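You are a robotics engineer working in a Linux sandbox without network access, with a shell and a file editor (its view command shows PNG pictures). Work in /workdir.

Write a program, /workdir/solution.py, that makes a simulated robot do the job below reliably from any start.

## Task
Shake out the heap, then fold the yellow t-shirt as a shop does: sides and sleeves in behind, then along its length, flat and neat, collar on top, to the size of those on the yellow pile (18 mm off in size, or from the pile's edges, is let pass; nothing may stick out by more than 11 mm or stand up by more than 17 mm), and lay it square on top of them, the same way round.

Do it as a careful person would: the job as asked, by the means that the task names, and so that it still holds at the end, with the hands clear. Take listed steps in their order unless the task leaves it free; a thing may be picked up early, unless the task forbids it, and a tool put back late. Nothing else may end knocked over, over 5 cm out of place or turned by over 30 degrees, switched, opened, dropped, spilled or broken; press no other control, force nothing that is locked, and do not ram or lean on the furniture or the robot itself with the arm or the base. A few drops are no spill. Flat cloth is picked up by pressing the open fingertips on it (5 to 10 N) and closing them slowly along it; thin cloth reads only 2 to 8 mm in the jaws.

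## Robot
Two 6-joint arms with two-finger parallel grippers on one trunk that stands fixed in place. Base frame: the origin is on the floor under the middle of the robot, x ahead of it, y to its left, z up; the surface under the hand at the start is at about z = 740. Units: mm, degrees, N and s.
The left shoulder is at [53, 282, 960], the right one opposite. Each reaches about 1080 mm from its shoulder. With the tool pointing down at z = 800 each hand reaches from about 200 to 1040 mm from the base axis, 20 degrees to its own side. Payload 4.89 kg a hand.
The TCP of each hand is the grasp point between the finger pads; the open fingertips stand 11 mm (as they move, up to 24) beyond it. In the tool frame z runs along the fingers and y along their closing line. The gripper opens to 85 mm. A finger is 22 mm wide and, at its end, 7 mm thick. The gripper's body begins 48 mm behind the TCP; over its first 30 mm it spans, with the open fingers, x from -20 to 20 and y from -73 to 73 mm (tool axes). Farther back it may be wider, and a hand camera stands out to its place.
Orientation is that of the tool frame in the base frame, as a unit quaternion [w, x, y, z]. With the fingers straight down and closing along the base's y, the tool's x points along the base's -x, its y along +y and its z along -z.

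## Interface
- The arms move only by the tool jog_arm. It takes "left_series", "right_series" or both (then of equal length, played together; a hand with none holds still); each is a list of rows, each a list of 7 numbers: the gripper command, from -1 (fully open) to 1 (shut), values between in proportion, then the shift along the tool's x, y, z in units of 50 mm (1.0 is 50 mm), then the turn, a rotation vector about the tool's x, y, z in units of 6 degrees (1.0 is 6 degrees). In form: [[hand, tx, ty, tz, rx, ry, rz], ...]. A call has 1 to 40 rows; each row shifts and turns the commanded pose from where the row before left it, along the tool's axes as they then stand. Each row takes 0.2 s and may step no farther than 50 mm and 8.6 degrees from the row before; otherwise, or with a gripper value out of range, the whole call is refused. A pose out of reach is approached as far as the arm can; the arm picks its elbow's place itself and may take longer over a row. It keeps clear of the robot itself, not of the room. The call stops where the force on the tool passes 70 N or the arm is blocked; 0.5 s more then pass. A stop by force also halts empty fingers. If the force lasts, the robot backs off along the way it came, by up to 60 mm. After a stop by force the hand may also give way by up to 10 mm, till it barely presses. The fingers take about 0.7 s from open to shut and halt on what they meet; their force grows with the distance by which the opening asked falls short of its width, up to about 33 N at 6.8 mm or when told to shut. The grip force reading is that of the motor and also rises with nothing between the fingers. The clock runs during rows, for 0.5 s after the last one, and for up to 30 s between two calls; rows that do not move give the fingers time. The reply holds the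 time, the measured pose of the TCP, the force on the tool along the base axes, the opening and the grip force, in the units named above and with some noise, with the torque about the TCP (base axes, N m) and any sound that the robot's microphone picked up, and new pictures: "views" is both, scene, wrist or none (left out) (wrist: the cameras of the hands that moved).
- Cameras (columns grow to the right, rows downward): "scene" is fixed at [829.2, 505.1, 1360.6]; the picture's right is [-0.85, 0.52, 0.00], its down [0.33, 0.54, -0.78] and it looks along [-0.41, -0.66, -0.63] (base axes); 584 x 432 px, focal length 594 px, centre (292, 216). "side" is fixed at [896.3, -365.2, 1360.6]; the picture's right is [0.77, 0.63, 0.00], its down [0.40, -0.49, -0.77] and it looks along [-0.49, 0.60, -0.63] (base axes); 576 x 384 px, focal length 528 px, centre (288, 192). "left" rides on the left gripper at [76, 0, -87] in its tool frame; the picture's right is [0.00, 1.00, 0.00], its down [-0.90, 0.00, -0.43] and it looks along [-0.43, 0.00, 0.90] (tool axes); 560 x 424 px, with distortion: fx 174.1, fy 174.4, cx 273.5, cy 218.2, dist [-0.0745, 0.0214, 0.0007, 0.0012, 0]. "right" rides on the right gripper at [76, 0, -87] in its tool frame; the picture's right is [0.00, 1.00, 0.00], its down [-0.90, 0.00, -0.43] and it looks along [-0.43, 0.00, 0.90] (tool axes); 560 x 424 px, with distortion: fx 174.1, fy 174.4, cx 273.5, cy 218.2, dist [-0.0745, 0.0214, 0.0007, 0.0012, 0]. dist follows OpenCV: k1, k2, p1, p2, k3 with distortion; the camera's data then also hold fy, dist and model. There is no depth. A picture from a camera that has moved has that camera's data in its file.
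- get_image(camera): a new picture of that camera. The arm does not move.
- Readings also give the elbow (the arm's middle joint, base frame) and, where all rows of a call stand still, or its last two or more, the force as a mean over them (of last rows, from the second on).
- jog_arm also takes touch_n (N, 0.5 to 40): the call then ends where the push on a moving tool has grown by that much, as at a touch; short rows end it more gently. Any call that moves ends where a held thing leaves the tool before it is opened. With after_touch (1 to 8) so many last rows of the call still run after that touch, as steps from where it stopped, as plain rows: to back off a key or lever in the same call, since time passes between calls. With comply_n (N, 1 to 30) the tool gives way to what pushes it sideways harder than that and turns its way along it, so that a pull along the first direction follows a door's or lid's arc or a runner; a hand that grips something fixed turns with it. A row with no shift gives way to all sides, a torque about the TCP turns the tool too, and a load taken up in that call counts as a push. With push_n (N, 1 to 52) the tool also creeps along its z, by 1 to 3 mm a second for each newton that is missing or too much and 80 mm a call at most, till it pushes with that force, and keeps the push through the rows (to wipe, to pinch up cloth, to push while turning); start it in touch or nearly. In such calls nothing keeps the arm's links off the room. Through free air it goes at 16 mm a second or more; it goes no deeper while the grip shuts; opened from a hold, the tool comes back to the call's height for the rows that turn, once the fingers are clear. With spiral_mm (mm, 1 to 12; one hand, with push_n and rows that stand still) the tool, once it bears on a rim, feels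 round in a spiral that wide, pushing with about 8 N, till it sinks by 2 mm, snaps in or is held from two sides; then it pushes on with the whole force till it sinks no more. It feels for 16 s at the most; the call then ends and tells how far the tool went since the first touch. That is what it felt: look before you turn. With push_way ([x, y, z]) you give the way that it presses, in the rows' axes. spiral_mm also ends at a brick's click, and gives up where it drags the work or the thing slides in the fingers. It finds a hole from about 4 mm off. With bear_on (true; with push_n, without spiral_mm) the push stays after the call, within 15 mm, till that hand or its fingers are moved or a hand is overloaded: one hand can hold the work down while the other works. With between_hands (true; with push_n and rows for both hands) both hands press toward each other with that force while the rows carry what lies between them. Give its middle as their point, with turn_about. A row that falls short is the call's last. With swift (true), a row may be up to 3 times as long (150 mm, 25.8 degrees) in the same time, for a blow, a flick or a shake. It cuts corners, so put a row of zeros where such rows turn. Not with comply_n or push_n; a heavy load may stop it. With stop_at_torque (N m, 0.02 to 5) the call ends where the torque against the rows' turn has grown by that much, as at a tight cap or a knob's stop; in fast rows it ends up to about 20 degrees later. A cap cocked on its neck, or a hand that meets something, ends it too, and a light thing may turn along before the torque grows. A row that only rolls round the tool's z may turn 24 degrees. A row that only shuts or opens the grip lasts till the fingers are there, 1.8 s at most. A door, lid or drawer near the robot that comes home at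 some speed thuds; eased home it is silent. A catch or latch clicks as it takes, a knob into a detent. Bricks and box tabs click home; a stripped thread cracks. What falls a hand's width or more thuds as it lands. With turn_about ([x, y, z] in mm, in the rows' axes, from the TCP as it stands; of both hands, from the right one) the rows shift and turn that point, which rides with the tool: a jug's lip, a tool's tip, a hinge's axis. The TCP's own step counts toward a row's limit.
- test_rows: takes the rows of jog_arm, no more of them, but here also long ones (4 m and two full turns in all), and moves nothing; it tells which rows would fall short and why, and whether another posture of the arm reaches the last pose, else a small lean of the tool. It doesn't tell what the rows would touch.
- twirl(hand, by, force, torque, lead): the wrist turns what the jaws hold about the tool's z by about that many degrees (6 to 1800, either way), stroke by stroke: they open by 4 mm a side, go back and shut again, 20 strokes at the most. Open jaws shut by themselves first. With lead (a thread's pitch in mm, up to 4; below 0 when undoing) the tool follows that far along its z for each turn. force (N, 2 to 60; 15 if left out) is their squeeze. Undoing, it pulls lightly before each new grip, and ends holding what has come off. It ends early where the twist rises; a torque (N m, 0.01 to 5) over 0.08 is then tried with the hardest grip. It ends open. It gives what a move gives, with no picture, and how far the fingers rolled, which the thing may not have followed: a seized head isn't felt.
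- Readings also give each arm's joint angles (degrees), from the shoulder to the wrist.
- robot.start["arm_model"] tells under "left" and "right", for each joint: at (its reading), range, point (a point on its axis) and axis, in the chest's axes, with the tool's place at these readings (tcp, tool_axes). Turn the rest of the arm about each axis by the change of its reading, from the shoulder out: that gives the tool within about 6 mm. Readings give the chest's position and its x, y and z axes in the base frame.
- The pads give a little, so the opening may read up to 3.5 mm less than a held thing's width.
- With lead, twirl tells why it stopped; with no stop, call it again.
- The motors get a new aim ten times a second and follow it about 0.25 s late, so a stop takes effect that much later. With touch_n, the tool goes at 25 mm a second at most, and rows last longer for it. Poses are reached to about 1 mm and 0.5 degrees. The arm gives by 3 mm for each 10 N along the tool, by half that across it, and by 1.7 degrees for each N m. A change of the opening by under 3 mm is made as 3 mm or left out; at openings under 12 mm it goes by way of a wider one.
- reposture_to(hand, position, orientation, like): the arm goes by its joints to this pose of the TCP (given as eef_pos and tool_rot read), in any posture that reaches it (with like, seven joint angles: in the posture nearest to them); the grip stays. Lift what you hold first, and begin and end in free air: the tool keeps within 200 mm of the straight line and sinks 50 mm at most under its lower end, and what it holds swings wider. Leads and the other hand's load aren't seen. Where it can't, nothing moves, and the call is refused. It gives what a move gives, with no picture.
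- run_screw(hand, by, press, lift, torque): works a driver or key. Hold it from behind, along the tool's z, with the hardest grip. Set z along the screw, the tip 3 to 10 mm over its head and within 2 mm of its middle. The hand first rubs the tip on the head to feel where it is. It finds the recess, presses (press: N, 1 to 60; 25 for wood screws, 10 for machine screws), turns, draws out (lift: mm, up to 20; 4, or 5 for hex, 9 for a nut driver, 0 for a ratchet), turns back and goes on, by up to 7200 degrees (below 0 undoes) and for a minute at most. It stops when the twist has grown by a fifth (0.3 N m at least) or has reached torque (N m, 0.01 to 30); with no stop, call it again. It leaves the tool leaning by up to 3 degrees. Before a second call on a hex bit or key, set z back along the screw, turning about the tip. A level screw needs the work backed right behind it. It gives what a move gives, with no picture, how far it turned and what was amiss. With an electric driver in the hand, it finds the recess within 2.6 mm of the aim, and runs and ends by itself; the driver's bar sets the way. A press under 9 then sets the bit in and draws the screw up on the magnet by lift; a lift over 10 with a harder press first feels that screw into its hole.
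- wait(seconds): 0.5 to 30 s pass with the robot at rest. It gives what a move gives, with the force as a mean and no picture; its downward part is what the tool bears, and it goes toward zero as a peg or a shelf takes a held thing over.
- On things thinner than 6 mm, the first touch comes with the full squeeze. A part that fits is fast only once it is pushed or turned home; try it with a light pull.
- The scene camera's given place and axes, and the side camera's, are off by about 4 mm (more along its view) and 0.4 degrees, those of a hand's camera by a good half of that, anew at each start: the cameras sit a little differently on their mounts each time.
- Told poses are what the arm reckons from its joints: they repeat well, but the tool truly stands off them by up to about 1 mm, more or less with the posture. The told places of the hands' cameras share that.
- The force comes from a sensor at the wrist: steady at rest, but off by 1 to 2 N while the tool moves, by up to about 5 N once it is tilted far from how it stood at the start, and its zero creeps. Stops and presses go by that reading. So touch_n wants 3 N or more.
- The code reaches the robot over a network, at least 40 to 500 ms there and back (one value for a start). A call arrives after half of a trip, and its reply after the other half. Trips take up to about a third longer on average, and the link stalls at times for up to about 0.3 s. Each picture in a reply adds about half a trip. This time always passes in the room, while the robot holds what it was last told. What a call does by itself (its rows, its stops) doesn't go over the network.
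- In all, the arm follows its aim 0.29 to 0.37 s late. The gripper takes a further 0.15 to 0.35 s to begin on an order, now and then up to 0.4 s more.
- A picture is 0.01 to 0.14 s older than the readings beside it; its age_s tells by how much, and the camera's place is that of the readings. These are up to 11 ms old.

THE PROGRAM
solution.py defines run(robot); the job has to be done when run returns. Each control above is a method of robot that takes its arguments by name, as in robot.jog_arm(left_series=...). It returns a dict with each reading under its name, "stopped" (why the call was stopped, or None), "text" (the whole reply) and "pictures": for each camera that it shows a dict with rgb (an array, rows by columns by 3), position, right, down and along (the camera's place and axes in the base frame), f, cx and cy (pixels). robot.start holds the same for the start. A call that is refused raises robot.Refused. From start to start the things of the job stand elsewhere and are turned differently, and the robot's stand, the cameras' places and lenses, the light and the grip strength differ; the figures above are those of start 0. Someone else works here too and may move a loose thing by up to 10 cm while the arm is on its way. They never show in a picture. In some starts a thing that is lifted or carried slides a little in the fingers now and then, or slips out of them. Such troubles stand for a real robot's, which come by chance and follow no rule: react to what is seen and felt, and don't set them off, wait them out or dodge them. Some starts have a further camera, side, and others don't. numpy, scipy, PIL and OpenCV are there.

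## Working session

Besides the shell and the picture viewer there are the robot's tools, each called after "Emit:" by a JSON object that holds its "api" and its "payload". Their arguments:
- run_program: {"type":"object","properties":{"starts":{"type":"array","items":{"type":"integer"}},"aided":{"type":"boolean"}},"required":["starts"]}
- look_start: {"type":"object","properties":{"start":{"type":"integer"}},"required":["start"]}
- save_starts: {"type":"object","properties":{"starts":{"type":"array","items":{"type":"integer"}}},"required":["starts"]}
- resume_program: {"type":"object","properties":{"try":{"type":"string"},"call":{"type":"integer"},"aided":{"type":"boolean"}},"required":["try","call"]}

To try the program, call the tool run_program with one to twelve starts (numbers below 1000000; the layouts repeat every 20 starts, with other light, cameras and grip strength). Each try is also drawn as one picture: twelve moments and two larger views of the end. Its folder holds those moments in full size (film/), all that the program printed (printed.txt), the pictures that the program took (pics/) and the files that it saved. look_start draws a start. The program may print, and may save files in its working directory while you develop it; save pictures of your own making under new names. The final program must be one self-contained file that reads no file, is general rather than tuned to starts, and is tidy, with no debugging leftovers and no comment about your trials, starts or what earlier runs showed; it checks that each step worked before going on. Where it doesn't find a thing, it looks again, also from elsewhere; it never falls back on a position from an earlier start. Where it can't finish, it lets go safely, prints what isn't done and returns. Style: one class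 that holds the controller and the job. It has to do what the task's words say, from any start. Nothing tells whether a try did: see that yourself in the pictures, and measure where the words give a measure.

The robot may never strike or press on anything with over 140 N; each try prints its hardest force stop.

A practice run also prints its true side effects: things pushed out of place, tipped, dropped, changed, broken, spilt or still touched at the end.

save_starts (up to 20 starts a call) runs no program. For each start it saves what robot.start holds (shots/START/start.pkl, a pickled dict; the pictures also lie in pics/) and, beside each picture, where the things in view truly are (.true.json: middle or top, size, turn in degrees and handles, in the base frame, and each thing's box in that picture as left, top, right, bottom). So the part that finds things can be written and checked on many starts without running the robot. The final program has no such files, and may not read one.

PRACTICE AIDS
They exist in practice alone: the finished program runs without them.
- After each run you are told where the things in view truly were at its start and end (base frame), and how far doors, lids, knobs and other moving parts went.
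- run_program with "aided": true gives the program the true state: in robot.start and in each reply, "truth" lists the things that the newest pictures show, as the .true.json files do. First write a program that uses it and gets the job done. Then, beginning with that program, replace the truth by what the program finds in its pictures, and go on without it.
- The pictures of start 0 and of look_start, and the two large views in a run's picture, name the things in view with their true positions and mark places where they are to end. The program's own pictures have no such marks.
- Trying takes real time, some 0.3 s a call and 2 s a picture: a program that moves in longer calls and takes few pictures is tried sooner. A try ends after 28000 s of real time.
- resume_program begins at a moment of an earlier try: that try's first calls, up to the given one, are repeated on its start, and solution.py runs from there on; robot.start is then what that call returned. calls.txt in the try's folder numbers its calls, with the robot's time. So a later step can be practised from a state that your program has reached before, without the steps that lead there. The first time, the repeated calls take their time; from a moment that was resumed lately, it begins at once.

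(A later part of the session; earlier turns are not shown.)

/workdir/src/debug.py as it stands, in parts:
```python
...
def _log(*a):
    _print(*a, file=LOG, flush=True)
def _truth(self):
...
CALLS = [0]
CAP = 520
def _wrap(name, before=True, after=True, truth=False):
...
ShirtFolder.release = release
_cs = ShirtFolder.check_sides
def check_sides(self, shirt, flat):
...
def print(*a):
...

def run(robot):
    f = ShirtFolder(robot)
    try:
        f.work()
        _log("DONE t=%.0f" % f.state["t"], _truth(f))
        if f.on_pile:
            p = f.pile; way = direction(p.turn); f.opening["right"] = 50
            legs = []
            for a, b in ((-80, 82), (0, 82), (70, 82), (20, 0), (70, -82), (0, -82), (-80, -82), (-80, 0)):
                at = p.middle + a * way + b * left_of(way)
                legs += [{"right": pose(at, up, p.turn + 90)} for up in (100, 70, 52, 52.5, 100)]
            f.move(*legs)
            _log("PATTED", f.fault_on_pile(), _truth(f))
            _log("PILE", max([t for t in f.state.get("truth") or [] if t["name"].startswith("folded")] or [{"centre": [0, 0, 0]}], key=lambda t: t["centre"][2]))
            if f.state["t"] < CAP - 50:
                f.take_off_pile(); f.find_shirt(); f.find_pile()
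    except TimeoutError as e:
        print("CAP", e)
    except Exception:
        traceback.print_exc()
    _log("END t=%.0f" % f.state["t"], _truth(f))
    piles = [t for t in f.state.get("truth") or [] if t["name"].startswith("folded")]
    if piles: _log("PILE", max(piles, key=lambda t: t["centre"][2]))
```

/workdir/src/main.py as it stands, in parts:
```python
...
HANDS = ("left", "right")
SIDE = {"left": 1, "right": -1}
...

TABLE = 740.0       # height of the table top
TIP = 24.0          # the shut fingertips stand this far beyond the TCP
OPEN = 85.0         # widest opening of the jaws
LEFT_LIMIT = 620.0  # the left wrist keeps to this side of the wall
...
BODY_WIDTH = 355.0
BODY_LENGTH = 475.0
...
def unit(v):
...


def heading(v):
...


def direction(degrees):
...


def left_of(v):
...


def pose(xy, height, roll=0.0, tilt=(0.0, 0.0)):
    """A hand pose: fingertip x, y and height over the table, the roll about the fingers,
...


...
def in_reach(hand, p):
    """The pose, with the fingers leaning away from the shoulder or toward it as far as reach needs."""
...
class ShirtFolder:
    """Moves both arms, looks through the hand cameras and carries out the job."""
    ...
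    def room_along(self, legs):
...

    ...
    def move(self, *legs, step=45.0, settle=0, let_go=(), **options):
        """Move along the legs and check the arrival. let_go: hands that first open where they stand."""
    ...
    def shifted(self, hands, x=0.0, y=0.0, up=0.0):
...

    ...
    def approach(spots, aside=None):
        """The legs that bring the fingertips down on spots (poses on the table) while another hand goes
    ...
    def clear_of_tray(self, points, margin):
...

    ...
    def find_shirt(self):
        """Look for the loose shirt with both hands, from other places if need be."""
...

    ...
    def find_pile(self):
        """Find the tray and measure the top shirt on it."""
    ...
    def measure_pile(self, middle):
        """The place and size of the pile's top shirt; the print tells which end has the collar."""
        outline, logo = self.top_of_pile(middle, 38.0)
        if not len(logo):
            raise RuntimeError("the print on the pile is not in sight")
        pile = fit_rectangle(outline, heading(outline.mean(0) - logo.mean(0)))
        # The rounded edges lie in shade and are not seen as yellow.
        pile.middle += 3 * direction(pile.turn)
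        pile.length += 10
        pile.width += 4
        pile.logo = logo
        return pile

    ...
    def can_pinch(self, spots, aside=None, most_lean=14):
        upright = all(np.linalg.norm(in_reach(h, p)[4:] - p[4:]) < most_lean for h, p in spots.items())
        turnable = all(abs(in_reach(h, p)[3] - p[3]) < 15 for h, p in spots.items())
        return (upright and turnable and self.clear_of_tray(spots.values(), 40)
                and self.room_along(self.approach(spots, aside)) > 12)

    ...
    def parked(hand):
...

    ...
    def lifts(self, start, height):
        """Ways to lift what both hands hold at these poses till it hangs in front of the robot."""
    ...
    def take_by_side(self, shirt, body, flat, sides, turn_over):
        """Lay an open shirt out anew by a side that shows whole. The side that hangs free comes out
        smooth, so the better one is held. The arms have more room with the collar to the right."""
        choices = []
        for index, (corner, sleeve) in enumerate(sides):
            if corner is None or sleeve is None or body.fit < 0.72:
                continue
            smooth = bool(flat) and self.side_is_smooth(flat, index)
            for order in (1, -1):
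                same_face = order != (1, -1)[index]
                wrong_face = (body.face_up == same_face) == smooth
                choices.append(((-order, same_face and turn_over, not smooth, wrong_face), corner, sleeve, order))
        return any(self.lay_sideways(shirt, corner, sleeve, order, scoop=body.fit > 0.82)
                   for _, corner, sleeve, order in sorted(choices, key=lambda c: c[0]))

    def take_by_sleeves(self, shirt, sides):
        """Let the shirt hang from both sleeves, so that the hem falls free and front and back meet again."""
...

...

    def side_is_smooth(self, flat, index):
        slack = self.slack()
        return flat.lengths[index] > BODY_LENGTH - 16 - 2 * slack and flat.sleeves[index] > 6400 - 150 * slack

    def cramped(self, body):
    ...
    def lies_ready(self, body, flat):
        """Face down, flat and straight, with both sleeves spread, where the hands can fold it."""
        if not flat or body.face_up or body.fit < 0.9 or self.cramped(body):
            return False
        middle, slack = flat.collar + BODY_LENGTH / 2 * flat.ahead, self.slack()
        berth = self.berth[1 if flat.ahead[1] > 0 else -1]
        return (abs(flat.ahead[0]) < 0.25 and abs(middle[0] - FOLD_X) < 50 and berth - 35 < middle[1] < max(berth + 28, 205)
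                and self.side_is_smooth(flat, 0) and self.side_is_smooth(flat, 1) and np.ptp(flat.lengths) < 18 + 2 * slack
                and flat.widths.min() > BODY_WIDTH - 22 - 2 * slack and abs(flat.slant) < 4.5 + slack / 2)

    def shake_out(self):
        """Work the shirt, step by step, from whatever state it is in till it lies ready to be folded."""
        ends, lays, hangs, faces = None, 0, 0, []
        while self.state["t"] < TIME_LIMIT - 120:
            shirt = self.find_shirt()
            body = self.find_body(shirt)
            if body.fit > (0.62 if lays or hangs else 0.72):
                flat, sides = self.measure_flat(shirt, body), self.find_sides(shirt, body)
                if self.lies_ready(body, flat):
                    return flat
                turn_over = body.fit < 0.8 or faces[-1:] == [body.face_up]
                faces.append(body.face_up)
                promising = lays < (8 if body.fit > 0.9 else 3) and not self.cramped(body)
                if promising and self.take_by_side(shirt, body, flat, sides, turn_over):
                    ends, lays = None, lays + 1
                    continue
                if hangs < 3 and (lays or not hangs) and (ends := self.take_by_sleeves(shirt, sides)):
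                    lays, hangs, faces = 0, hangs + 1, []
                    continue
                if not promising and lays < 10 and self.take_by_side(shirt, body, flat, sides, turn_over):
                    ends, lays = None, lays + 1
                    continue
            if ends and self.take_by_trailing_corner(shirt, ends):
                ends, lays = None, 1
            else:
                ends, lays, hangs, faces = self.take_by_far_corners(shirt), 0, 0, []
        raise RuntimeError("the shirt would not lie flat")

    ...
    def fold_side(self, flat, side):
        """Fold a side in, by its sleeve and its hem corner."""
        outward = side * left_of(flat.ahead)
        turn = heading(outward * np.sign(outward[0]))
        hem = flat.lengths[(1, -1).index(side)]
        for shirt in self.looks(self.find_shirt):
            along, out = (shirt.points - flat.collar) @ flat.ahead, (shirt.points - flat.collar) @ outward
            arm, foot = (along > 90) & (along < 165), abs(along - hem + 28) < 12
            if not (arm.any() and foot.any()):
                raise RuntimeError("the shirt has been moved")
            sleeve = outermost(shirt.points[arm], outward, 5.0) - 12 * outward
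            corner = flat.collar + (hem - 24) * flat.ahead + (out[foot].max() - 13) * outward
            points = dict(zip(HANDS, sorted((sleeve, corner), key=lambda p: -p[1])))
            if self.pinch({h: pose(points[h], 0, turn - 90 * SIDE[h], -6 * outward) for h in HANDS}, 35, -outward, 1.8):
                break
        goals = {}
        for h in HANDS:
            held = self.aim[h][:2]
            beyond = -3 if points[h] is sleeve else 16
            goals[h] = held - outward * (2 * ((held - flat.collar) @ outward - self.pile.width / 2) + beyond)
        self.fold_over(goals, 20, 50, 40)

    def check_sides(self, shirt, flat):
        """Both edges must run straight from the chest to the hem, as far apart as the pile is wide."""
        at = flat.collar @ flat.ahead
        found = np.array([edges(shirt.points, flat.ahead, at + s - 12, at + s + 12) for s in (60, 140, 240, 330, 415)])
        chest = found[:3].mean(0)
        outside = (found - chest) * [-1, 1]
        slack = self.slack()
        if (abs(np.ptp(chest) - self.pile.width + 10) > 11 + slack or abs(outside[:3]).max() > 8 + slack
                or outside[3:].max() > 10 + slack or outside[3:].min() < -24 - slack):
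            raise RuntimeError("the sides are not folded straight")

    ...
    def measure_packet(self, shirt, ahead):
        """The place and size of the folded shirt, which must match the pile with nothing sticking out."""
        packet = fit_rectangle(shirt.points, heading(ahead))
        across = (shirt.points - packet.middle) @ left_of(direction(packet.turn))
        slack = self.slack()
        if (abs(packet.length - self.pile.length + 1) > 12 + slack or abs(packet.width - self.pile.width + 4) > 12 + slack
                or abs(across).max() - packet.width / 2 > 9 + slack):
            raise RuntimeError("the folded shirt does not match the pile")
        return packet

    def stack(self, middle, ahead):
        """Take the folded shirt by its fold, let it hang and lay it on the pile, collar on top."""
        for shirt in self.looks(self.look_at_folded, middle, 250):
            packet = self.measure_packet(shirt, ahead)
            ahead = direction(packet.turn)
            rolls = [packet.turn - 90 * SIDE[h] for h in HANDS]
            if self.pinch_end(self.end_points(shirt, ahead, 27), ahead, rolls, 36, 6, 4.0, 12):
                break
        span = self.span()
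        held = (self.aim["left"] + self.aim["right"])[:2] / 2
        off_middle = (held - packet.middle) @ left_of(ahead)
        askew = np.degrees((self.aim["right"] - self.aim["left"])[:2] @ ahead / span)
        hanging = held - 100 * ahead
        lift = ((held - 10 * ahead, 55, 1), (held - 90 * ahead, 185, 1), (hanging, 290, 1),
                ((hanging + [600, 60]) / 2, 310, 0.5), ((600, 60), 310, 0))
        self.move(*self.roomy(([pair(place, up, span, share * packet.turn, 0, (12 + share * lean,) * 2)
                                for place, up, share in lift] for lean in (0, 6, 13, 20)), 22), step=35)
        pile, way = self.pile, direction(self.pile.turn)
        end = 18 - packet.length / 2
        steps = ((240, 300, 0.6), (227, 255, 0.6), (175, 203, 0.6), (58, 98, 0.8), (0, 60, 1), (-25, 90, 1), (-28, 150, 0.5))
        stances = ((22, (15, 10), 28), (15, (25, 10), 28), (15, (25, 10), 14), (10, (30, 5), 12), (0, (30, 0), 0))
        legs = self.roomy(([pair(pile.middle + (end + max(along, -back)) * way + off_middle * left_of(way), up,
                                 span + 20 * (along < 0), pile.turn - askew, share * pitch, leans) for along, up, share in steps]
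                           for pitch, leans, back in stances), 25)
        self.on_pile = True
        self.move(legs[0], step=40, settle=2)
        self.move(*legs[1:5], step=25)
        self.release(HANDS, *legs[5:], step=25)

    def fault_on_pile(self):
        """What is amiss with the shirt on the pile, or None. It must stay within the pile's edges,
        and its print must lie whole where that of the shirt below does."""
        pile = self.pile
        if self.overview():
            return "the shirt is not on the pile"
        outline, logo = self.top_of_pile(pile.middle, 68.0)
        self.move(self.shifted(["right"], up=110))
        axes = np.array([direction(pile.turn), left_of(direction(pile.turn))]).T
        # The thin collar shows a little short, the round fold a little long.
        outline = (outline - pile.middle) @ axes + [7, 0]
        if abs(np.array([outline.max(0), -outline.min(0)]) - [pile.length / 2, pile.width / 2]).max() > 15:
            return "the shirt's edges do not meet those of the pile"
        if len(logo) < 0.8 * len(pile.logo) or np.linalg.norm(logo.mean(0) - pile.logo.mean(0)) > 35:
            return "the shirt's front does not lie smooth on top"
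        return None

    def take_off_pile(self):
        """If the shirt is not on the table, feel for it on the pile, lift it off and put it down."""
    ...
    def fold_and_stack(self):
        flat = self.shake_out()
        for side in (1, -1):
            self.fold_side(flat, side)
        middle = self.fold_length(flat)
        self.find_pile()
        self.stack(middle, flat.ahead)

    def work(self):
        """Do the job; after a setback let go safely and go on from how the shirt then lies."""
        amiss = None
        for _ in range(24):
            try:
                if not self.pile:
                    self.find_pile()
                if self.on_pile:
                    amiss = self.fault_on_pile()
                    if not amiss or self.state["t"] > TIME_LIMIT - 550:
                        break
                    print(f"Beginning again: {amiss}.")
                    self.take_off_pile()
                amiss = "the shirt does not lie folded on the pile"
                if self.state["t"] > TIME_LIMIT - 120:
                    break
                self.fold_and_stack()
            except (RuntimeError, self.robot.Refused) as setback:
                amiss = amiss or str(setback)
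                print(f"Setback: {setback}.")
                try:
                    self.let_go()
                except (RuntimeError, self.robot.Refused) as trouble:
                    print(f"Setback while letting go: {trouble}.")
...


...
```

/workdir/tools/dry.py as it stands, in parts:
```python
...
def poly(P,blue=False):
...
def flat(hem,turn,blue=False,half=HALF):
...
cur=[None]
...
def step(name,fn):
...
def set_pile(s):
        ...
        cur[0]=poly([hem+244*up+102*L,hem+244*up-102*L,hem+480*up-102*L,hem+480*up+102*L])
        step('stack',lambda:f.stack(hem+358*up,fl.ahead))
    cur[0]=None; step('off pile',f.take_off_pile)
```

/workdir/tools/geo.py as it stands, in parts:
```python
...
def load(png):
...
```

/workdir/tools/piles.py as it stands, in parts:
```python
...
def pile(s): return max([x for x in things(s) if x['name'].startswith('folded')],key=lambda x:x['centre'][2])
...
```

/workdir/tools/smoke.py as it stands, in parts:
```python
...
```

View /workdir/tmp/f.png

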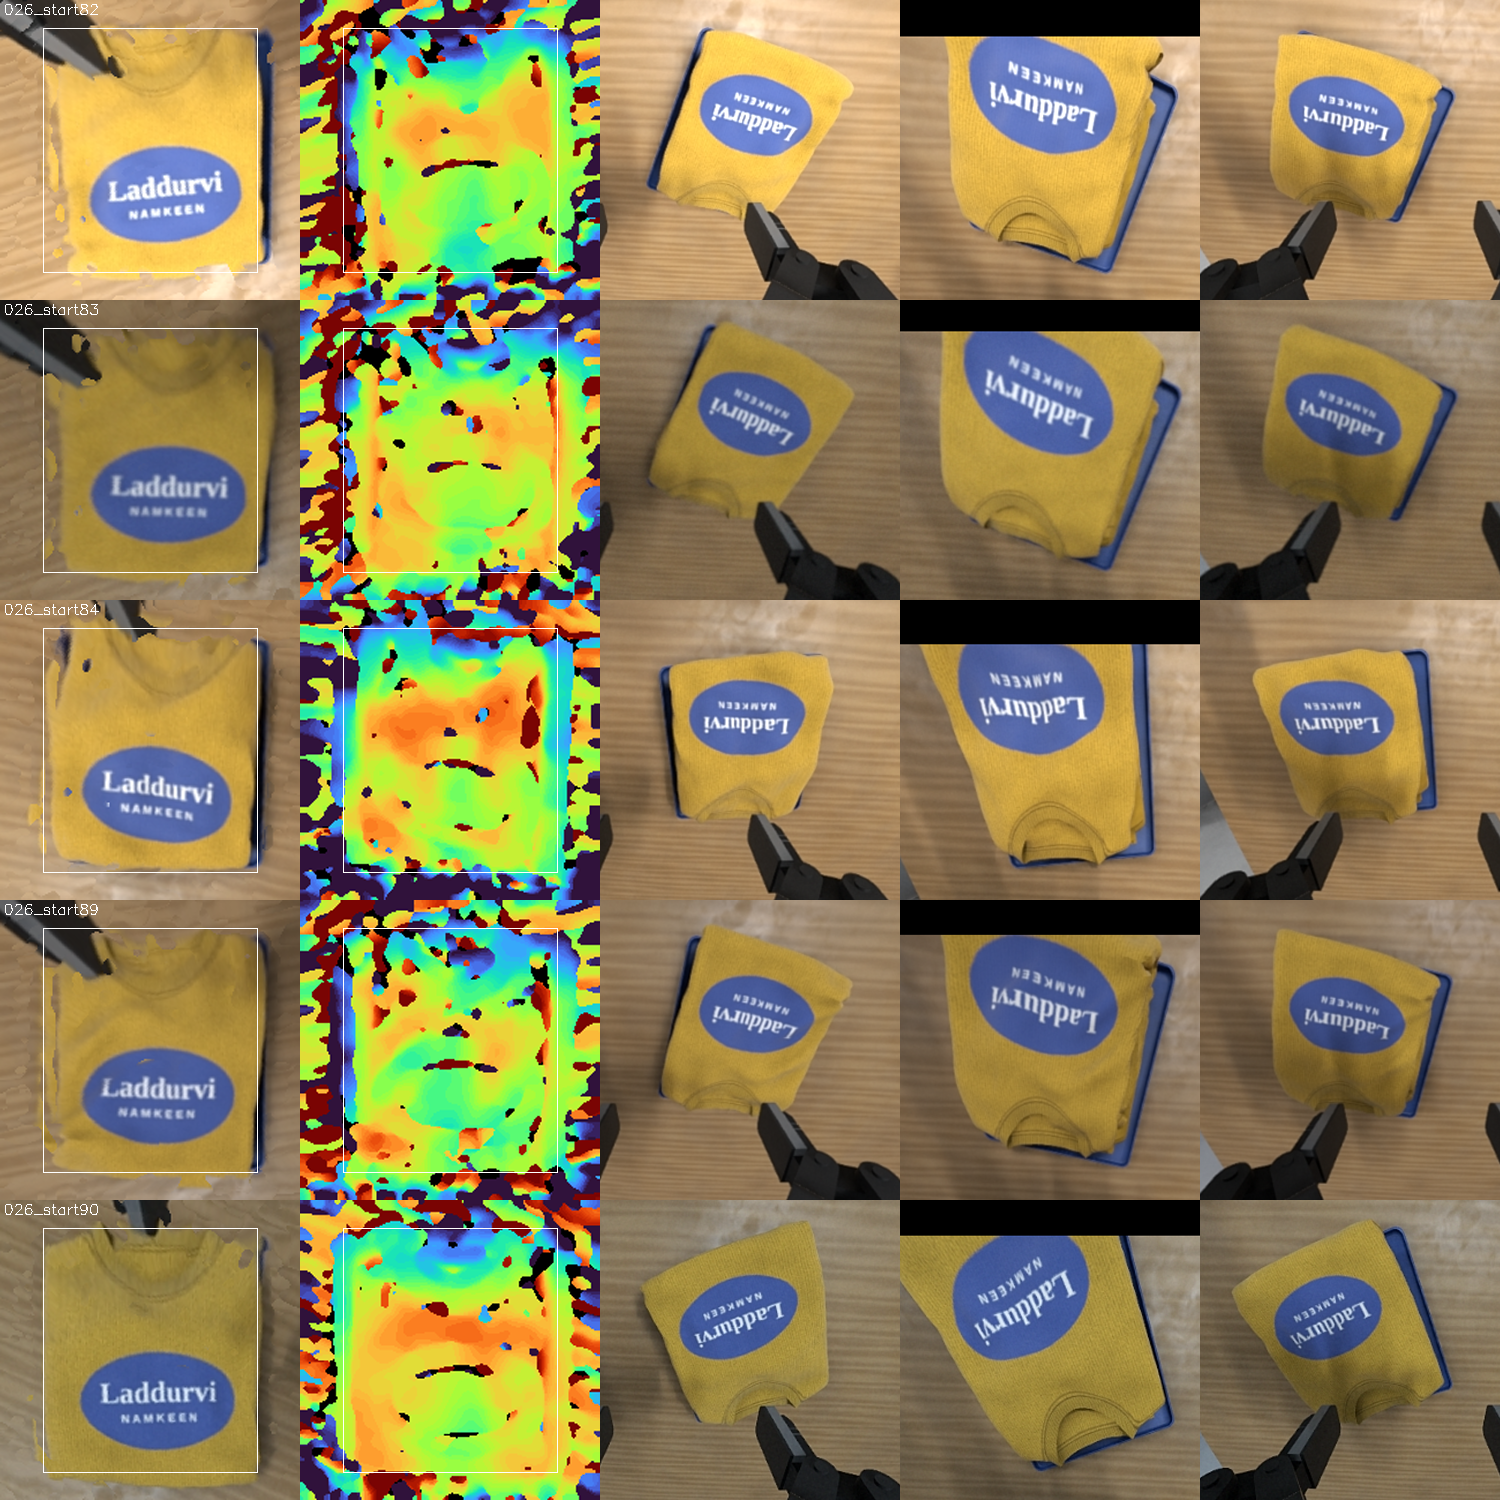

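View /workdir/tmp/f2.png

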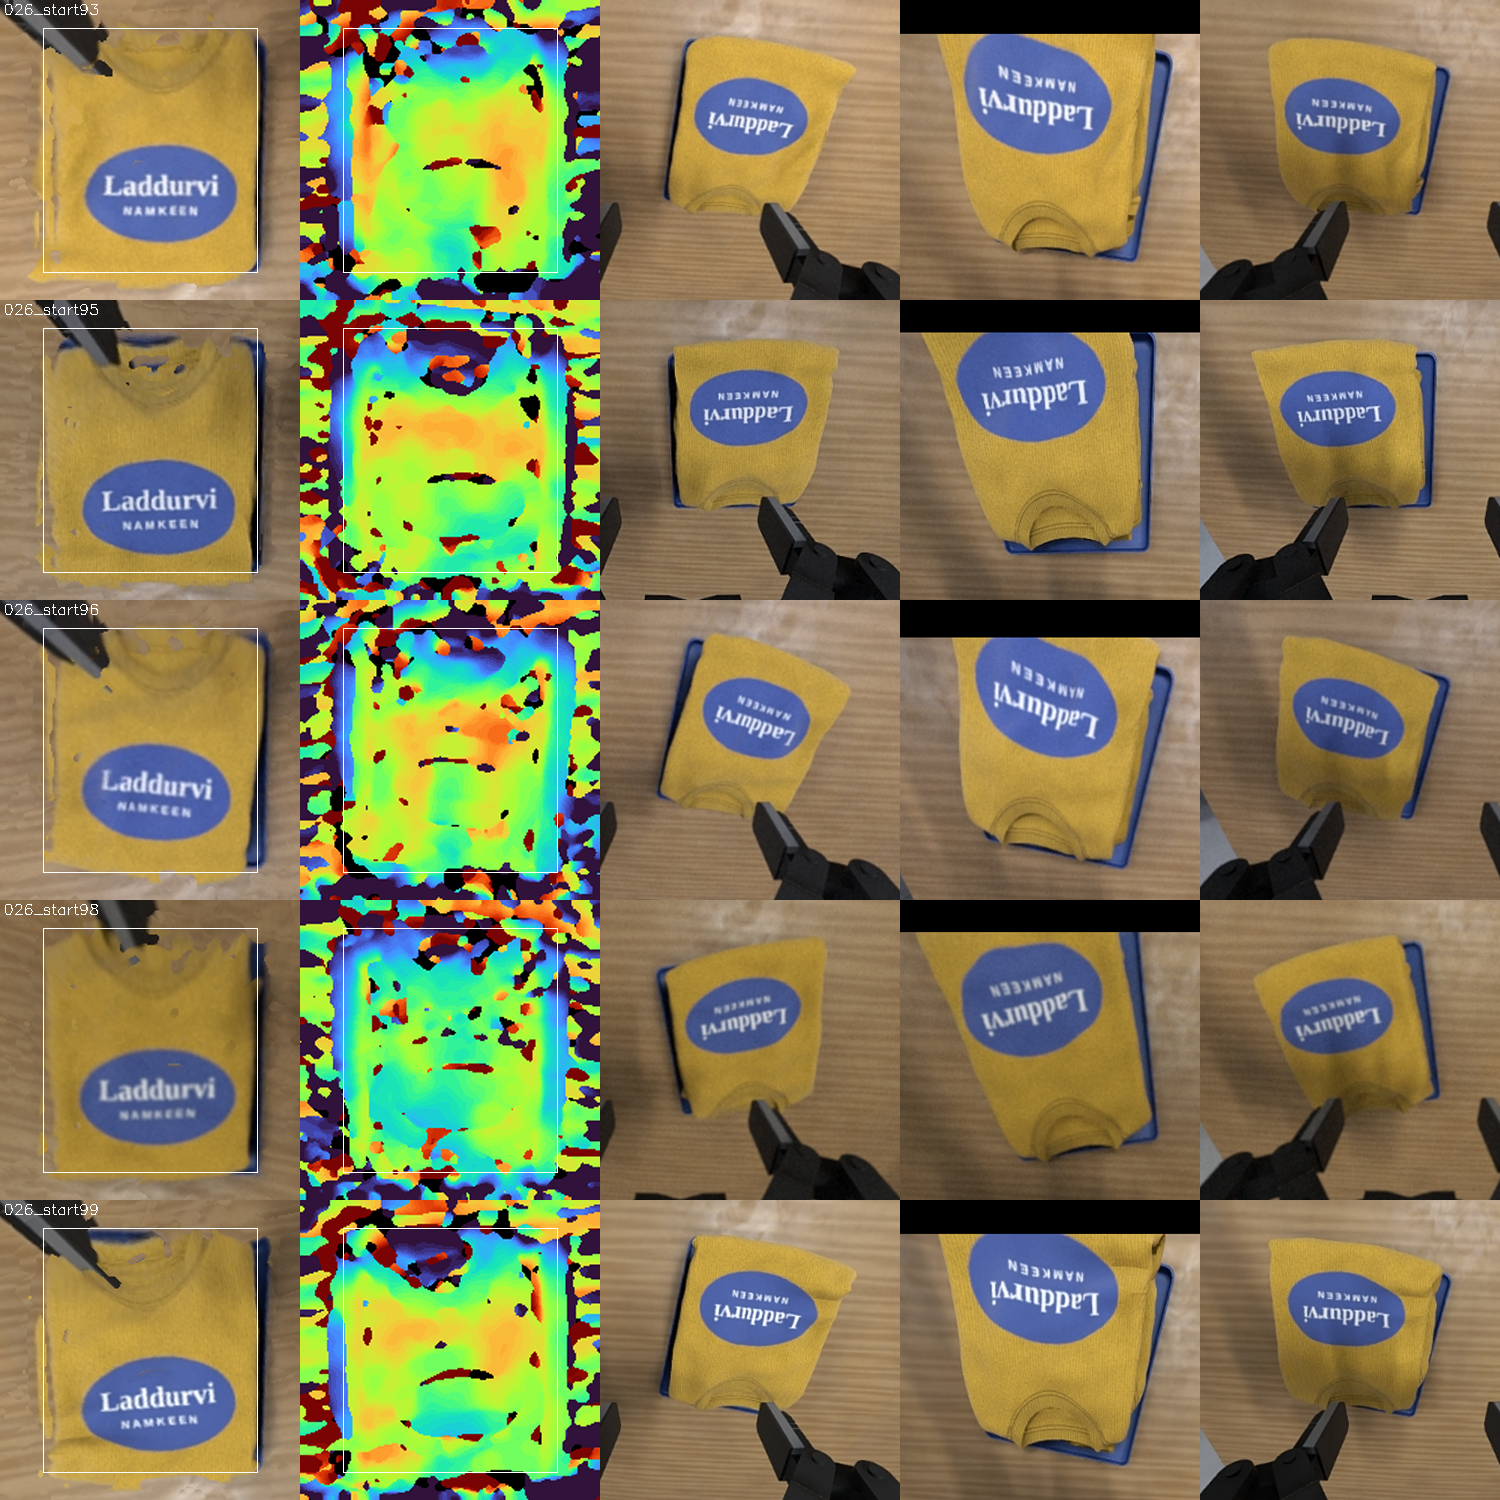

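```bash
cd /workdir && cat > tmp/q2.py <<'E'
import sys,re,ast,glob; sys.path.insert(0,'/workdir/tools')
import numpy as np
from piles import pile
E=[]
for r in sorted(glob.glob('runs/02[56]_*')):
    log=open(r+'/log.txt').read(); P=pile(int(r.split('start')[1])%20)
    m=[ast.literal_eval(x) for x in re.findall(r"< measure_pile (\{.*\})",log)][:2]
    t=np.radians(P['yaw']+90); a=np.array([np.cos(t),np.sin(t)]); l=np.array([-a[1],a[0]])
    for M in m[:1]:
        d=np.array(M['middle'])-P['centre'][:2]; E.append([d@a,d@l,M['turn']-P['yaw']-90,M['length'],M['width']])
E=np.array(E); print(E.mean(0).round(1),E.std(0).round(1),abs(E[:,:3]).max(0))
E
python tmp/q2.py; for s in 84:126 98:130 99:199 94:89 88:87; do r=${s%:*}; t=${s#*:}; echo "## $s"; grep "t=$t " runs/026_start$r/log.txt | grep "find_sides\|lay_sideways" | cut -c1-170; done; python - <<'E'
import json,glob
f=sorted(glob.glob('/workdir/shots/0/pics/*.true.json'))[0]
print([t for t in json.load(open(f)) if 'yellow t' in t['name']][:2] if isinstance(json.load(open(f)),list) else json.load(open(f)))
E
```

```text
[-1.000e-01 -1.400e+00 -6.000e-01  2.370e+02  2.094e+02] [2.2 2.  0.6 1.7 1.7] [5.30656139 5.04048325 1.44      ]
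## 84:126
[t=126 c37] < find_sides [[[817.0, 342.0], [446.0, 365.0]], [[890.0, 30.0], None]] 
[t=126 c37] > lay_sideways [[817.0, 342.0], [446.0, 365.0], 1] {'scoop': True}
[t=126 c37] > lay_sideways [[817.0, 342.0], [446.0, 365.0], -1] {'scoop': True}
## 98:130
[t=130 c36] < find_sides [[[813.0, 353.0], [435.0, 336.0]], [[888.0, 53.0], [644.0, -202.0]]] 
[t=130 c36] > lay_sideways [[813.0, 353.0], [435.0, 336.0], 1] {'scoop': True}
[t=130 c36] > lay_sideways [[888.0, 53.0], [644.0, -202.0], 1] {'scoop': True}
[t=130 c36] > lay_sideways [[813.0, 353.0], [435.0, 336.0], -1] {'scoop': True}
[t=130 c36] > lay_sideways [[888.0, 53.0], [644.0, -202.0], -1] {'scoop': True}
## 99:199
[t=199 c57] < find_sides [[[807.0, 341.0], [441.0, 332.0]], [[878.0, 18.0], [569.0, -161.0]]] 
[t=199 c57] > lay_sideways [[807.0, 341.0], [441.0, 332.0], 1] {'scoop': True}
[t=199 c57] > lay_sideways [[878.0, 18.0], [569.0, -161.0], 1] {'scoop': True}
[t=199 c57] > lay_sideways [[807.0, 341.0], [441.0, 332.0], -1] {'scoop': True}
[t=199 c57] > lay_sideways [[878.0, 18.0], [569.0, -161.0], -1] {'scoop': True}
## 94:89
[t=89 c28] < find_sides [[[489.0, 84.0], None], [[514.0, 420.0], [803.0, 451.0]]] 
[t=89 c28] > lay_sideways [[514.0, 420.0], [803.0, 451.0], 1] {'scoop': False}
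[t=89 c28] > lay_sideways [[514.0, 420.0], [803.0, 451.0], -1] {'scoop': False}
## 88:87
[t=87 c27] < find_sides [[None, None], [[467.0, 248.0], [778.0, 426.0]]] 
[t=87 c27] > lay_sideways [[467.0, 248.0], [778.0, 426.0], 1] {'scoop': False}
[t=87 c27] > lay_sideways [[467.0, 248.0], [778.0, 426.0], -1] {'scoop': False}
{'time_s': 0.0, 'things': [{'name': 'yellow t-shirt', 'centre': [477.0, 110.0, 775.0], 'corners': [[368.0, 178.0, 744.0], [449.0, 10.0, 746.0], [574.0, 45.0, 750.0], [515.0, 195.0, 750.0]], 'top_z': 868.0, 'own_corners': [[396.0, 115.0, 742.0], [472.0, 133.0, 741.0], [494.0, 12.0, 741.0], [416.0, 183.0, 744.0]], 'lies_open': 0.17, 'neck': [568.0, 57.0, 741.0], 'box': [114, 67, 242, 204]}, {'name': 'folded yellow t-shirt', 'centre': [453.0, -319.0, 775.0], 'size': [215.0, 244.0, 21.0], 'yaw': -102.0, 'tilt': 0, 'foot_top_z': [765.0, 785.0], 'box': [-41, 135, 12, 208]}, {'name': 'folded yellow t-shirt', 'centre': [462.0, -322.0, 754.0], 'size': [215.0, 244.0, 21.0], 'yaw': -104.0, 'tilt': 0, 'foot_top_z': [742.0, 766.0], 'box': [-53, 71, 32, 208]}, {'name': 't-shirt tray', 'centre': [458.0, -317.0, 746.0], 'size': [240.0, 265.0, 13.0], 'yaw': -103.0, 'tilt': 0, 'foot_top_z': [740.0, 753.0], 'box': [-61, 39, 50, 218]}]}
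```

```bash
cd /workdir && cat > tmp/q3.py <<'E'
import sys; sys.path.insert(0,'/workdir/tools')
from dry import *
def why(lay,corner,sleeve,order,inside,scoop=True):
    set_pile(lay); cur[0]=poly([(380,130),(880,100),(600,250)]); f.find_shirt()
    corner,sleeve=np.array(corner,float),np.array(sleeve,float)
    ahead=direction(heading(corner-sleeve)-90); over=1 if (np.array(inside)-corner)@ahead>0 else -1
    pts=(corner,sleeve)[::order]; along=unit(pts[0]-pts[1]); turn=(heading(along)+90)%360-180; sc=over*ahead
    pl=[pts[0]+15*sc-14*along,pts[1]+15*sc+14*along]
    print('##',lay,corner,sleeve,order,'turn %.0f'%turn)
    for leans in ((0,0),(0,20),(20,0),(0,-20),(-20,0),(0,35),(-20,20)):
        spots={h:pose(p,0,turn-90*SIDE[h],10*sc-SIDE[h]*le*along) for h,p,le in zip(HANDS,pl,leans)}
        dev=[np.linalg.norm(in_reach(h,p)[4:]-p[4:]).round() for h,p in spots.items()]; ro=[abs(in_reach(h,p)[3]-p[3]).round() for h,p in spots.items()]
        print('  ',leans,'dev',dev,'roll',ro,'tray',f.clear_of_tray(spots.values(),40),'room %.0f'%f.room_along(f.approach(spots)),[round(f.room_along(f.approach(spots)+l)) for l in f.lifts(spots,380)])
why(19,(807,341),(441,332),1,(620,100)); why(19,(878,18),(569,-161),-1,(620,100)); why(4,(817,342),(446,365),1,(620,100)); why(14,(514,420),(803,451),-1,(620,200))
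E
python tmp/q3.py 2>&1 | sed 's/np.float64//g'; grep -h "lay_sideways" -B3 runs/026_start{84,98,99}/log.txt | grep "> lay_sideways" | grep -v scoop | cut -c1-120
```

```text
## 19 [807. 341.] [441. 332.] 1 turn -89
   (0, 0) dev [(0.0), (0.0)] roll [(17.0), (0.0)] tray True room 36 [36, 36, 36, 36]
   (0, 20) dev [(0.0), (0.0)] roll [(17.0), (0.0)] tray True room -3 [-8, -3, -3, -3]
   (20, 0) dev [(0.0), (0.0)] roll [(17.0), (0.0)] tray True room -30 [-39, -30, -30, -30]
   (0, -20) dev [(0.0), (4.0)] roll [(17.0), (0.0)] tray True room 37 [37, 34, 21, 21]
   (-20, 0) dev [(0.0), (0.0)] roll [(18.0), (0.0)] tray True room 10 [10, 10, 10, 10]
   (0, 35) dev [(0.0), (0.0)] roll [(17.0), (0.0)] tray True room -27 [-41, -27, -27, -27]
   (-20, 20) dev [(0.0), (0.0)] roll [(18.0), (0.0)] tray True room 17 [17, 17, 17, 17]
## 19 [878.  18.] [ 569. -161.] -1 turn 120
   (0, 0) dev [(0.0), (1.0)] roll [(0.0), (24.0)] tray True room -46 [-46, -46, -46, -46]
   (0, 20) dev [(0.0), (21.0)] roll [(0.0), (23.0)] tray True room -47 [-47, -47, -47, -47]
   (20, 0) dev [(0.0), (1.0)] roll [(0.0), (24.0)] tray True room -75 [-75, -75, -75, -75]
   (0, -20) dev [(0.0), (0.0)] roll [(0.0), (26.0)] tray True room -39 [-39, -39, -39, -39]
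   (-20, 0) dev [(0.0), (1.0)] roll [(0.0), (24.0)] tray True room -47 [-47, -47, -47, -47]
   (0, 35) dev [(0.0), (36.0)] roll [(0.0), (22.0)] tray True room -48 [-48, -48, -48, -48]
   (-20, 20) dev [(0.0), (21.0)] roll [(0.0), (23.0)] tray True room -41 [-41, -41, -41, -41]
## 4 [817. 342.] [446. 365.] 1 turn -94
   (0, 0) dev [(0.0), (0.0)] roll [(22.0), (0.0)] tray True room 20 [20, 20, 20, 20]
   (0, 20) dev [(0.0), (0.0)] roll [(22.0), (0.0)] tray True room -11 [-23, -11, -11, -11]
   (20, 0) dev [(0.0), (0.0)] roll [(21.0), (0.0)] tray True room -51 [-57, -51, -51, -51]
   (0, -20) dev [(0.0), (9.0)] roll [(22.0), (0.0)] tray True room 37 [29, 37, 23, 22]
   (-20, 0) dev [(0.0), (0.0)] roll [(24.0), (0.0)] tray True room -4 [-4, -4, -4, -4]
   (0, 35) dev [(0.0), (0.0)] roll [(22.0), (0.0)] tray True room -34 [-56, -34, -34, -34]
   (-20, 20) dev [(0.0), (0.0)] roll [(24.0), (0.0)] tray True room 11 [11, 11, 11, 11]
## 14 [514. 420.] [803. 451.] -1 turn -84
   (0, 0) dev [(0.0), (17.0)] roll [(21.0), (0.0)] tray True room 37 [37, 37, 37, 37]
   (0, 20) dev [(0.0), (7.0)] roll [(21.0), (0.0)] tray True room 34 [33, 34, 34, 34]
   (20, 0) dev [(0.0), (17.0)] roll [(20.0), (0.0)] tray True room -4 [-4, -4, -4, -4]
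   (0, -20) dev [(0.0), (29.0)] roll [(21.0), (0.0)] tray True room 37 [7, 25, 32, 23]
   (-20, 0) dev [(0.0), (17.0)] roll [(22.0), (0.0)] tray True room 18 [-16, -16, -22, -23]
   (0, 35) dev [(0.0), (0.0)] roll [(21.0), (0.0)] tray True room 12 [8, 12, 12, 12]
   (-20, 20) dev [(0.0), (7.0)] roll [(22.0), (0.0)] tray True room 37 [27, 30, 32, 32]
[t=89 c28] > lay_sideways [[593.0, 169.0], [794.0, -98.0]] 
[t=216 c58] > lay_sideways [[788.0, 446.0], [496.0, 222.0]] {'bite': 12}
[t=89 c27] > lay_sideways [[582.0, 133.0], [791.0, -92.0]] 
[t=212 c57] > lay_sideways [[796.0, -89.0], [464.0, 83.0]] {'bite': 12}
[t=166 c48] > lay_sideways [[788.0, 449.0], [503.0, 277.0]] {'bite': 12}
```

```bash
cd /workdir && cat > tmp/q4.py <<'E'
import sys,re,ast,glob,os; sys.path.insert(0,'/workdir/tools')
import numpy as np
from piles import pile
n=0;E=[]
for r in sorted(glob.glob('runs/0*_start*')):
    if not os.path.exists(r+'/log.txt'): continue
    log=open(r+'/log.txt').read(); P=pile(int(r.split('start')[1])%20)
    m=re.findall(r"PILE (\{.*\})",log); ms=re.findall(r"< measure_pile (\{.*\})",log)
    pts=[ast.literal_eval(x)['centre'][:2] for x in m if ast.literal_eval(x)['centre'][2]>770]
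    for x in ms:
        try: pts.append(ast.literal_eval(x)['middle'])
        except Exception: pass
    if pts:
        n+=1; d=np.linalg.norm(np.array(pts)-P['centre'][:2],axis=1).max()
        if d>12: print(r,round(d))
    if r[5:8] in('025','026'):
        a=re.findall(r"< look_at_folded \{\} (\{.*\})",log); b=re.findall(r"< measure_packet (\{.*\})",log)
        if b:
            C=np.array(ast.literal_eval(a[-1])['corners'])[:,:2]; M=ast.literal_eval(b[-1]); t=np.radians(M['turn']); l=np.array([-np.sin(t),np.cos(t)])
            k=(C-M['middle'])@l; E.append([k.mean()*np.sign(l[0]),np.sort(k)[2:].mean()-np.sort(k)[:2].mean()-M['width']])
    for l in re.findall(r"PRINT Setback.*",log):
        if 'slipped' in l or 'nothing' in l or 'moved' in l: print(r,l)
print(n,np.round(E).T, np.mean(E,0))
E
python tmp/q4.py; grep -l "slipped" runs/*/printed.txt | wc -l
```

```text
runs/020_start1 13
runs/020_start7 12
runs/021_start23 15
runs/021_start31 22
72 [[  5.   3.  -0.  -3.   2.  -2.   6.   3.   2.   1.   1.   5.   3.   5.
   -0.   2.   4.]
 [-15.  -8.  -3. -11.  -6.  -5.  -5.  -8.  -8.  -6.  -4.  -7.  -7.  -8.
   -4.  -9. -13.]] [ 2.08449692 -7.47220453]
4
```

```bash
cd /workdir && python - <<'E'
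s=open('src/main.py').read()
def rep(a,b,n=1):
    global s
    assert s.count(a)==n,(s.count(a),a)
    s=s.replace(a,b)
rep("abs(in_reach(h, p)[3] - p[3]) < 15","abs(in_reach(h, p)[3] - p[3]) < 25")
rep('''                if hangs < 3 and (lays or not hangs) and (ends := self.take_by_sleeves(shirt, sides)):
                    lays, hangs, faces = 0, hangs + 1, []
''','''                if hangs < 3 and (lays or not hangs) and (tips := self.take_by_sleeves(shirt, sides)):
                    ends, lays, hangs, faces = tips, 0, hangs + 1, []
''')
rep("            smooth = bool(flat) and self.side_is_smooth(flat, index)\n",
    "            smooth = bool(flat) and flat.lengths[index] > BODY_LENGTH - 35 and self.sleeve_is_spread(flat, index)\n")
rep('''    def side_is_smooth(self, flat, index):
        slack = self.slack()
        return flat.lengths[index] > BODY_LENGTH - 16 - 2 * slack and flat.sleeves[index] > 6400 - 150 * slack
''','''    def sleeve_is_spread(self, flat, index):
        return flat.sleeves[index] > 6300 - 150 * self.slack()
''')
rep('''                and self.side_is_smooth(flat, 0) and self.side_is_smooth(flat, 1) and np.ptp(flat.lengths) < 18 + 2 * slack
                and flat.widths.min() > BODY_WIDTH - 22 - 2 * slack and abs(flat.slant) < 4.5 + slack / 2)
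''','''                and flat.lengths.min() > BODY_LENGTH - 16 - 2 * slack and np.ptp(flat.lengths) < 18 + 2 * slack
                and flat.widths.min() > BODY_WIDTH - 28 - 2 * slack and abs(flat.slant) < 4.5 + slack / 2
                and self.sleeve_is_spread(flat, 0) and self.sleeve_is_spread(flat, 1))
''')
rep("            beyond = -3 if points[h] is sleeve else 16\n","            beyond = -11 if points[h] is sleeve else 8\n")
rep("abs(np.ptp(chest) - self.pile.width + 10) > 11 + slack","abs(np.ptp(chest) - self.pile.width + 1) > 12 + slack")
rep("abs(packet.width - self.pile.width + 4) > 12 + slack","abs(packet.width - self.pile.width - 3) > 12 + slack")
rep("        pile.middle += 3 * direction(pile.turn)\n","        pile.middle += 4 * direction(pile.turn + 42)\n")
rep("TABLE = 740.0       # height of the table top\n","TABLE = 740.0       # height of the table top\nPILE = 45.0         # height of the pile over the table\n")
rep("self.top_of_pile(middle, 38.0)","self.top_of_pile(middle, PILE - 7)")
rep("self.top_of_pile(pile.middle, 68.0)","self.top_of_pile(pile.middle, PILE + 21)")
rep('''        steps = ((240, 300, 0.6), (227, 255, 0.6), (175, 203, 0.6), (58, 98, 0.8), (0, 60, 1), (-25, 90, 1), (-28, 150, 0.5))
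''','''        steps = ((240, 255, 0.6), (227, 210, 0.6), (175, 158, 0.6), (58, 53, 0.8), (0, 15, 1), (-25, 45, 1), (-28, 105, 0.5))
''')
rep("off_middle * left_of(way), up,","off_middle * left_of(way), PILE + up,")
rep('''    def fault_on_pile(self):
''','''    def pat_flat(self):
        """Press the folds and the tucked-in sleeves down with the open fingertips."""
        pile, way = self.pile, direction(self.pile.turn)
        places = [(along, across) for across, alongs in ((86, (65, -10, -80)), (32, (-80, 25)), (-32, (25, -80)),
                                                         (-86, (-80, -10, 65))) for along in alongs]
        self.opening["right"] = 46
        self.move({**self.shifted(["right"], up=40), **self.parked("left")})
        self.move(*[{"right": pose(pile.middle + along * way + across * left_of(way), PILE + up, pile.turn + 90)}
                    for along, across in places for up in (55, 25, 7, 7.5, 55)])

    def fault_on_pile(self):
''')
rep('''        self.stack(middle, flat.ahead)
''','''        self.stack(middle, flat.ahead)
        self.pat_flat()
''')
rep('''                    self.take_off_pile()
''','''                    self.take_off_pile()
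                    self.find_pile()
''')
open('src/main.py','w').write(s)
d=open('src/debug.py').read()
a=d.index("        if f.on_pile:\n"); b=d.index("    except TimeoutError")
d=d[:a]+'''        if f.on_pile:
            p = f.pile; way = direction(p.turn); f.opening["right"] = 46
            legs = []
            for a, b in ((45, 75), (-30, 75), (-70, 62), (-35, 30), (45, 40), (10, 0), (-75, 0), (45, -40), (-35, -30), (-70, -62), (-30, -75), (45, -75)):
                at = p.middle + a * way + b * left_of(way)
                legs += [{"right": pose(at, up, p.turn + 90)} for up in (100, 70, 50, 50.5, 100)]
            f.move(*legs)
            _log("PATTED", f.fault_on_pile(), _truth(f))
'''+d[b:]
d=d.replace('''_cs = ShirtFolder.check_sides''','''_tp = ShirtFolder.top_of_pile
def top_of_pile(self, middle, height):
    outline, logo = _tp(self, middle, height)
    if self.on_pile:
        p = self.pile; axes = np.array([direction(p.turn), left_of(direction(p.turn))]).T
        o = (outline - p.middle) @ axes + [7, 0]
        _log("   EDGES", (np.array([o.max(0), -o.min(0)]) - [p.length / 2, p.width / 2]).round().tolist(), "logo %.2f" % (len(logo) / len(p.logo)), ((logo.mean(0) - p.logo.mean(0)) @ axes).round() if len(logo) else "")
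    return outline, logo
ShirtFolder.top_of_pile = top_of_pile
_cs = ShirtFolder.check_sides''')
d=d.replace("CAP = 520","CAP = 600")
open('src/debug.py','w').write(d)
t=open('tools/dry.py').read()
t=t.replace("step('stack',lambda:f.stack(hem+358*up,fl.ahead))","step('stack',lambda:f.stack(hem+358*up,fl.ahead)); step('pat',f.pat_flat)")
open('tools/dry.py','w').write(t)
E
cat src/main.py src/debug.py > solution.py; python tools/dry.py 0 1 7 11 12 16 17 5 6 2>&1 | grep -v "pinch\|^== \(side\|open\|far\|sleeves\|trail\)\|cpu\|^    (\|^1.0" | awk '/^==/{h=$0;next} /^####/{print;next} {print h, $0}' | cut -c1-190 | grep -v "^#### fold"; python tools/smoke.py 026_start82 2>&1 | tail -3; tail -6 tmp/log.txt | cut -c1-200
```

```text
################ layout 0 clear -100.5 lane 185.0
== length   room 20 (40, 0, 5) {'left': [737.0, 327.0, 28.0, -8.0, -25.0, 4.0], 'right': [586.0, 351.0, 28.0, -8.0, 25.0, -4.0]}
== stack   room -0 (19, 0, 5) {'left': [600.0, 135.0, 310.0, -90.0, 0.0, -12.0], 'right': [600.0, -15.0, 310.0, 90.0, 0.0, 12.0]}
################ layout 1 clear -100.5 lane 185.0
== length   room 14 (34, 0, 5) {'left': [737.0, 349.0, 28.0, -8.0, -25.0, 4.0], 'right': [586.0, 373.0, 28.0, -8.0, 25.0, -4.0]}
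== stack   room -3 (16, 0, 5) {'left': [600.0, 135.0, 310.0, -90.0, 0.0, -12.0], 'right': [600.0, -15.0, 310.0, 90.0, 0.0, 12.0]}
################ layout 7 clear -100.5 lane 185.0
== length   room 20 (40, 0, 5) {'left': [737.0, 327.0, 28.0, -8.0, -25.0, 4.0], 'right': [586.0, 351.0, 28.0, -8.0, 25.0, -4.0]}
== stack   room -0 (19, 0, 5) {'left': [600.0, 135.0, 310.0, -90.0, 0.0, -12.0], 'right': [600.0, -15.0, 310.0, 90.0, 0.0, 12.0]}
################ layout 11 clear -100.5 lane 185.0
== length   room 20 (40, 0, 5) {'left': [737.0, 327.0, 28.0, -8.0, -25.0, 4.0], 'right': [586.0, 351.0, 28.0, -8.0, 25.0, -4.0]}
== stack   room -0 (19, 0, 5) {'left': [600.0, 135.0, 310.0, -90.0, 0.0, -12.0], 'right': [600.0, -15.0, 310.0, 90.0, 0.0, 12.0]}
################ layout 12 clear -100.5 lane 185.0
== length   room 20 (40, 0, 5) {'left': [737.0, 327.0, 28.0, -8.0, -25.0, 4.0], 'right': [586.0, 351.0, 28.0, -8.0, 25.0, -4.0]}
== stack   room -0 (19, 0, 5) {'left': [600.0, 135.0, 310.0, -90.0, 0.0, -12.0], 'right': [600.0, -15.0, 310.0, 90.0, 0.0, 12.0]}
################ layout 16 clear -100.5 lane 185.0
== length   room 20 (40, 0, 5) {'left': [737.0, 327.0, 28.0, -8.0, -25.0, 4.0], 'right': [586.0, 351.0, 28.0, -8.0, 25.0, -4.0]}
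== stack   room -0 (19, 0, 5) {'left': [600.0, 135.0, 310.0, -90.0, 0.0, -12.0], 'right': [600.0, -15.0, 310.0, 90.0, 0.0, 12.0]}
################ layout 17 clear -94.5 lane 185.0
== length   room 15 (35, 0, 5) {'left': [737.0, 345.0, 28.0, -8.0, -25.0, 4.0], 'right': [586.0, 369.0, 28.0, -8.0, 25.0, -4.0]}
== stack   room -2 (17, 0, 5) {'left': [600.0, 135.0, 310.0, -90.0, 0.0, -12.0], 'right': [600.0, -15.0, 310.0, 90.0, 0.0, 12.0]}
################ layout 5 clear -100.5 lane 185.0
== length   room 19 (39, 0, 5) {'left': [737.0, 329.0, 28.0, -8.0, -25.0, 4.0], 'right': [586.0, 353.0, 28.0, -8.0, 25.0, -4.0]}
== stack   room -1 (18, 0, 5) {'left': [600.0, 135.0, 310.0, -90.0, 0.0, -12.0], 'right': [600.0, -15.0, 310.0, 90.0, 0.0, 12.0]}
################ layout 6 clear -100.5 lane 185.0
== length   room 20 (40, 0, 5) {'left': [737.0, 327.0, 28.0, -8.0, -25.0, 4.0], 'right': [586.0, 351.0, 28.0, -8.0, 25.0, -4.0]}
== stack   room -0 (19, 0, 5) {'left': [600.0, 135.0, 310.0, -90.0, 0.0, -12.0], 'right': [600.0, -15.0, 310.0, 90.0, 0.0, 12.0]}
The shirt lies folded on the pile.
PRINT The shirt lies folded on the pile.
DONE t=257 None
   EDGES [[-1.0, -13.0], [7.0, 5.0]] logo 1.01 [ 17. -16.]
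[t=293 c86] < fault_on_pile None 
PATTED None None
END t=293 None
```

```bash
cd /workdir && cp src/main.py dev/main_v8.py
```

```text
(no output)
```

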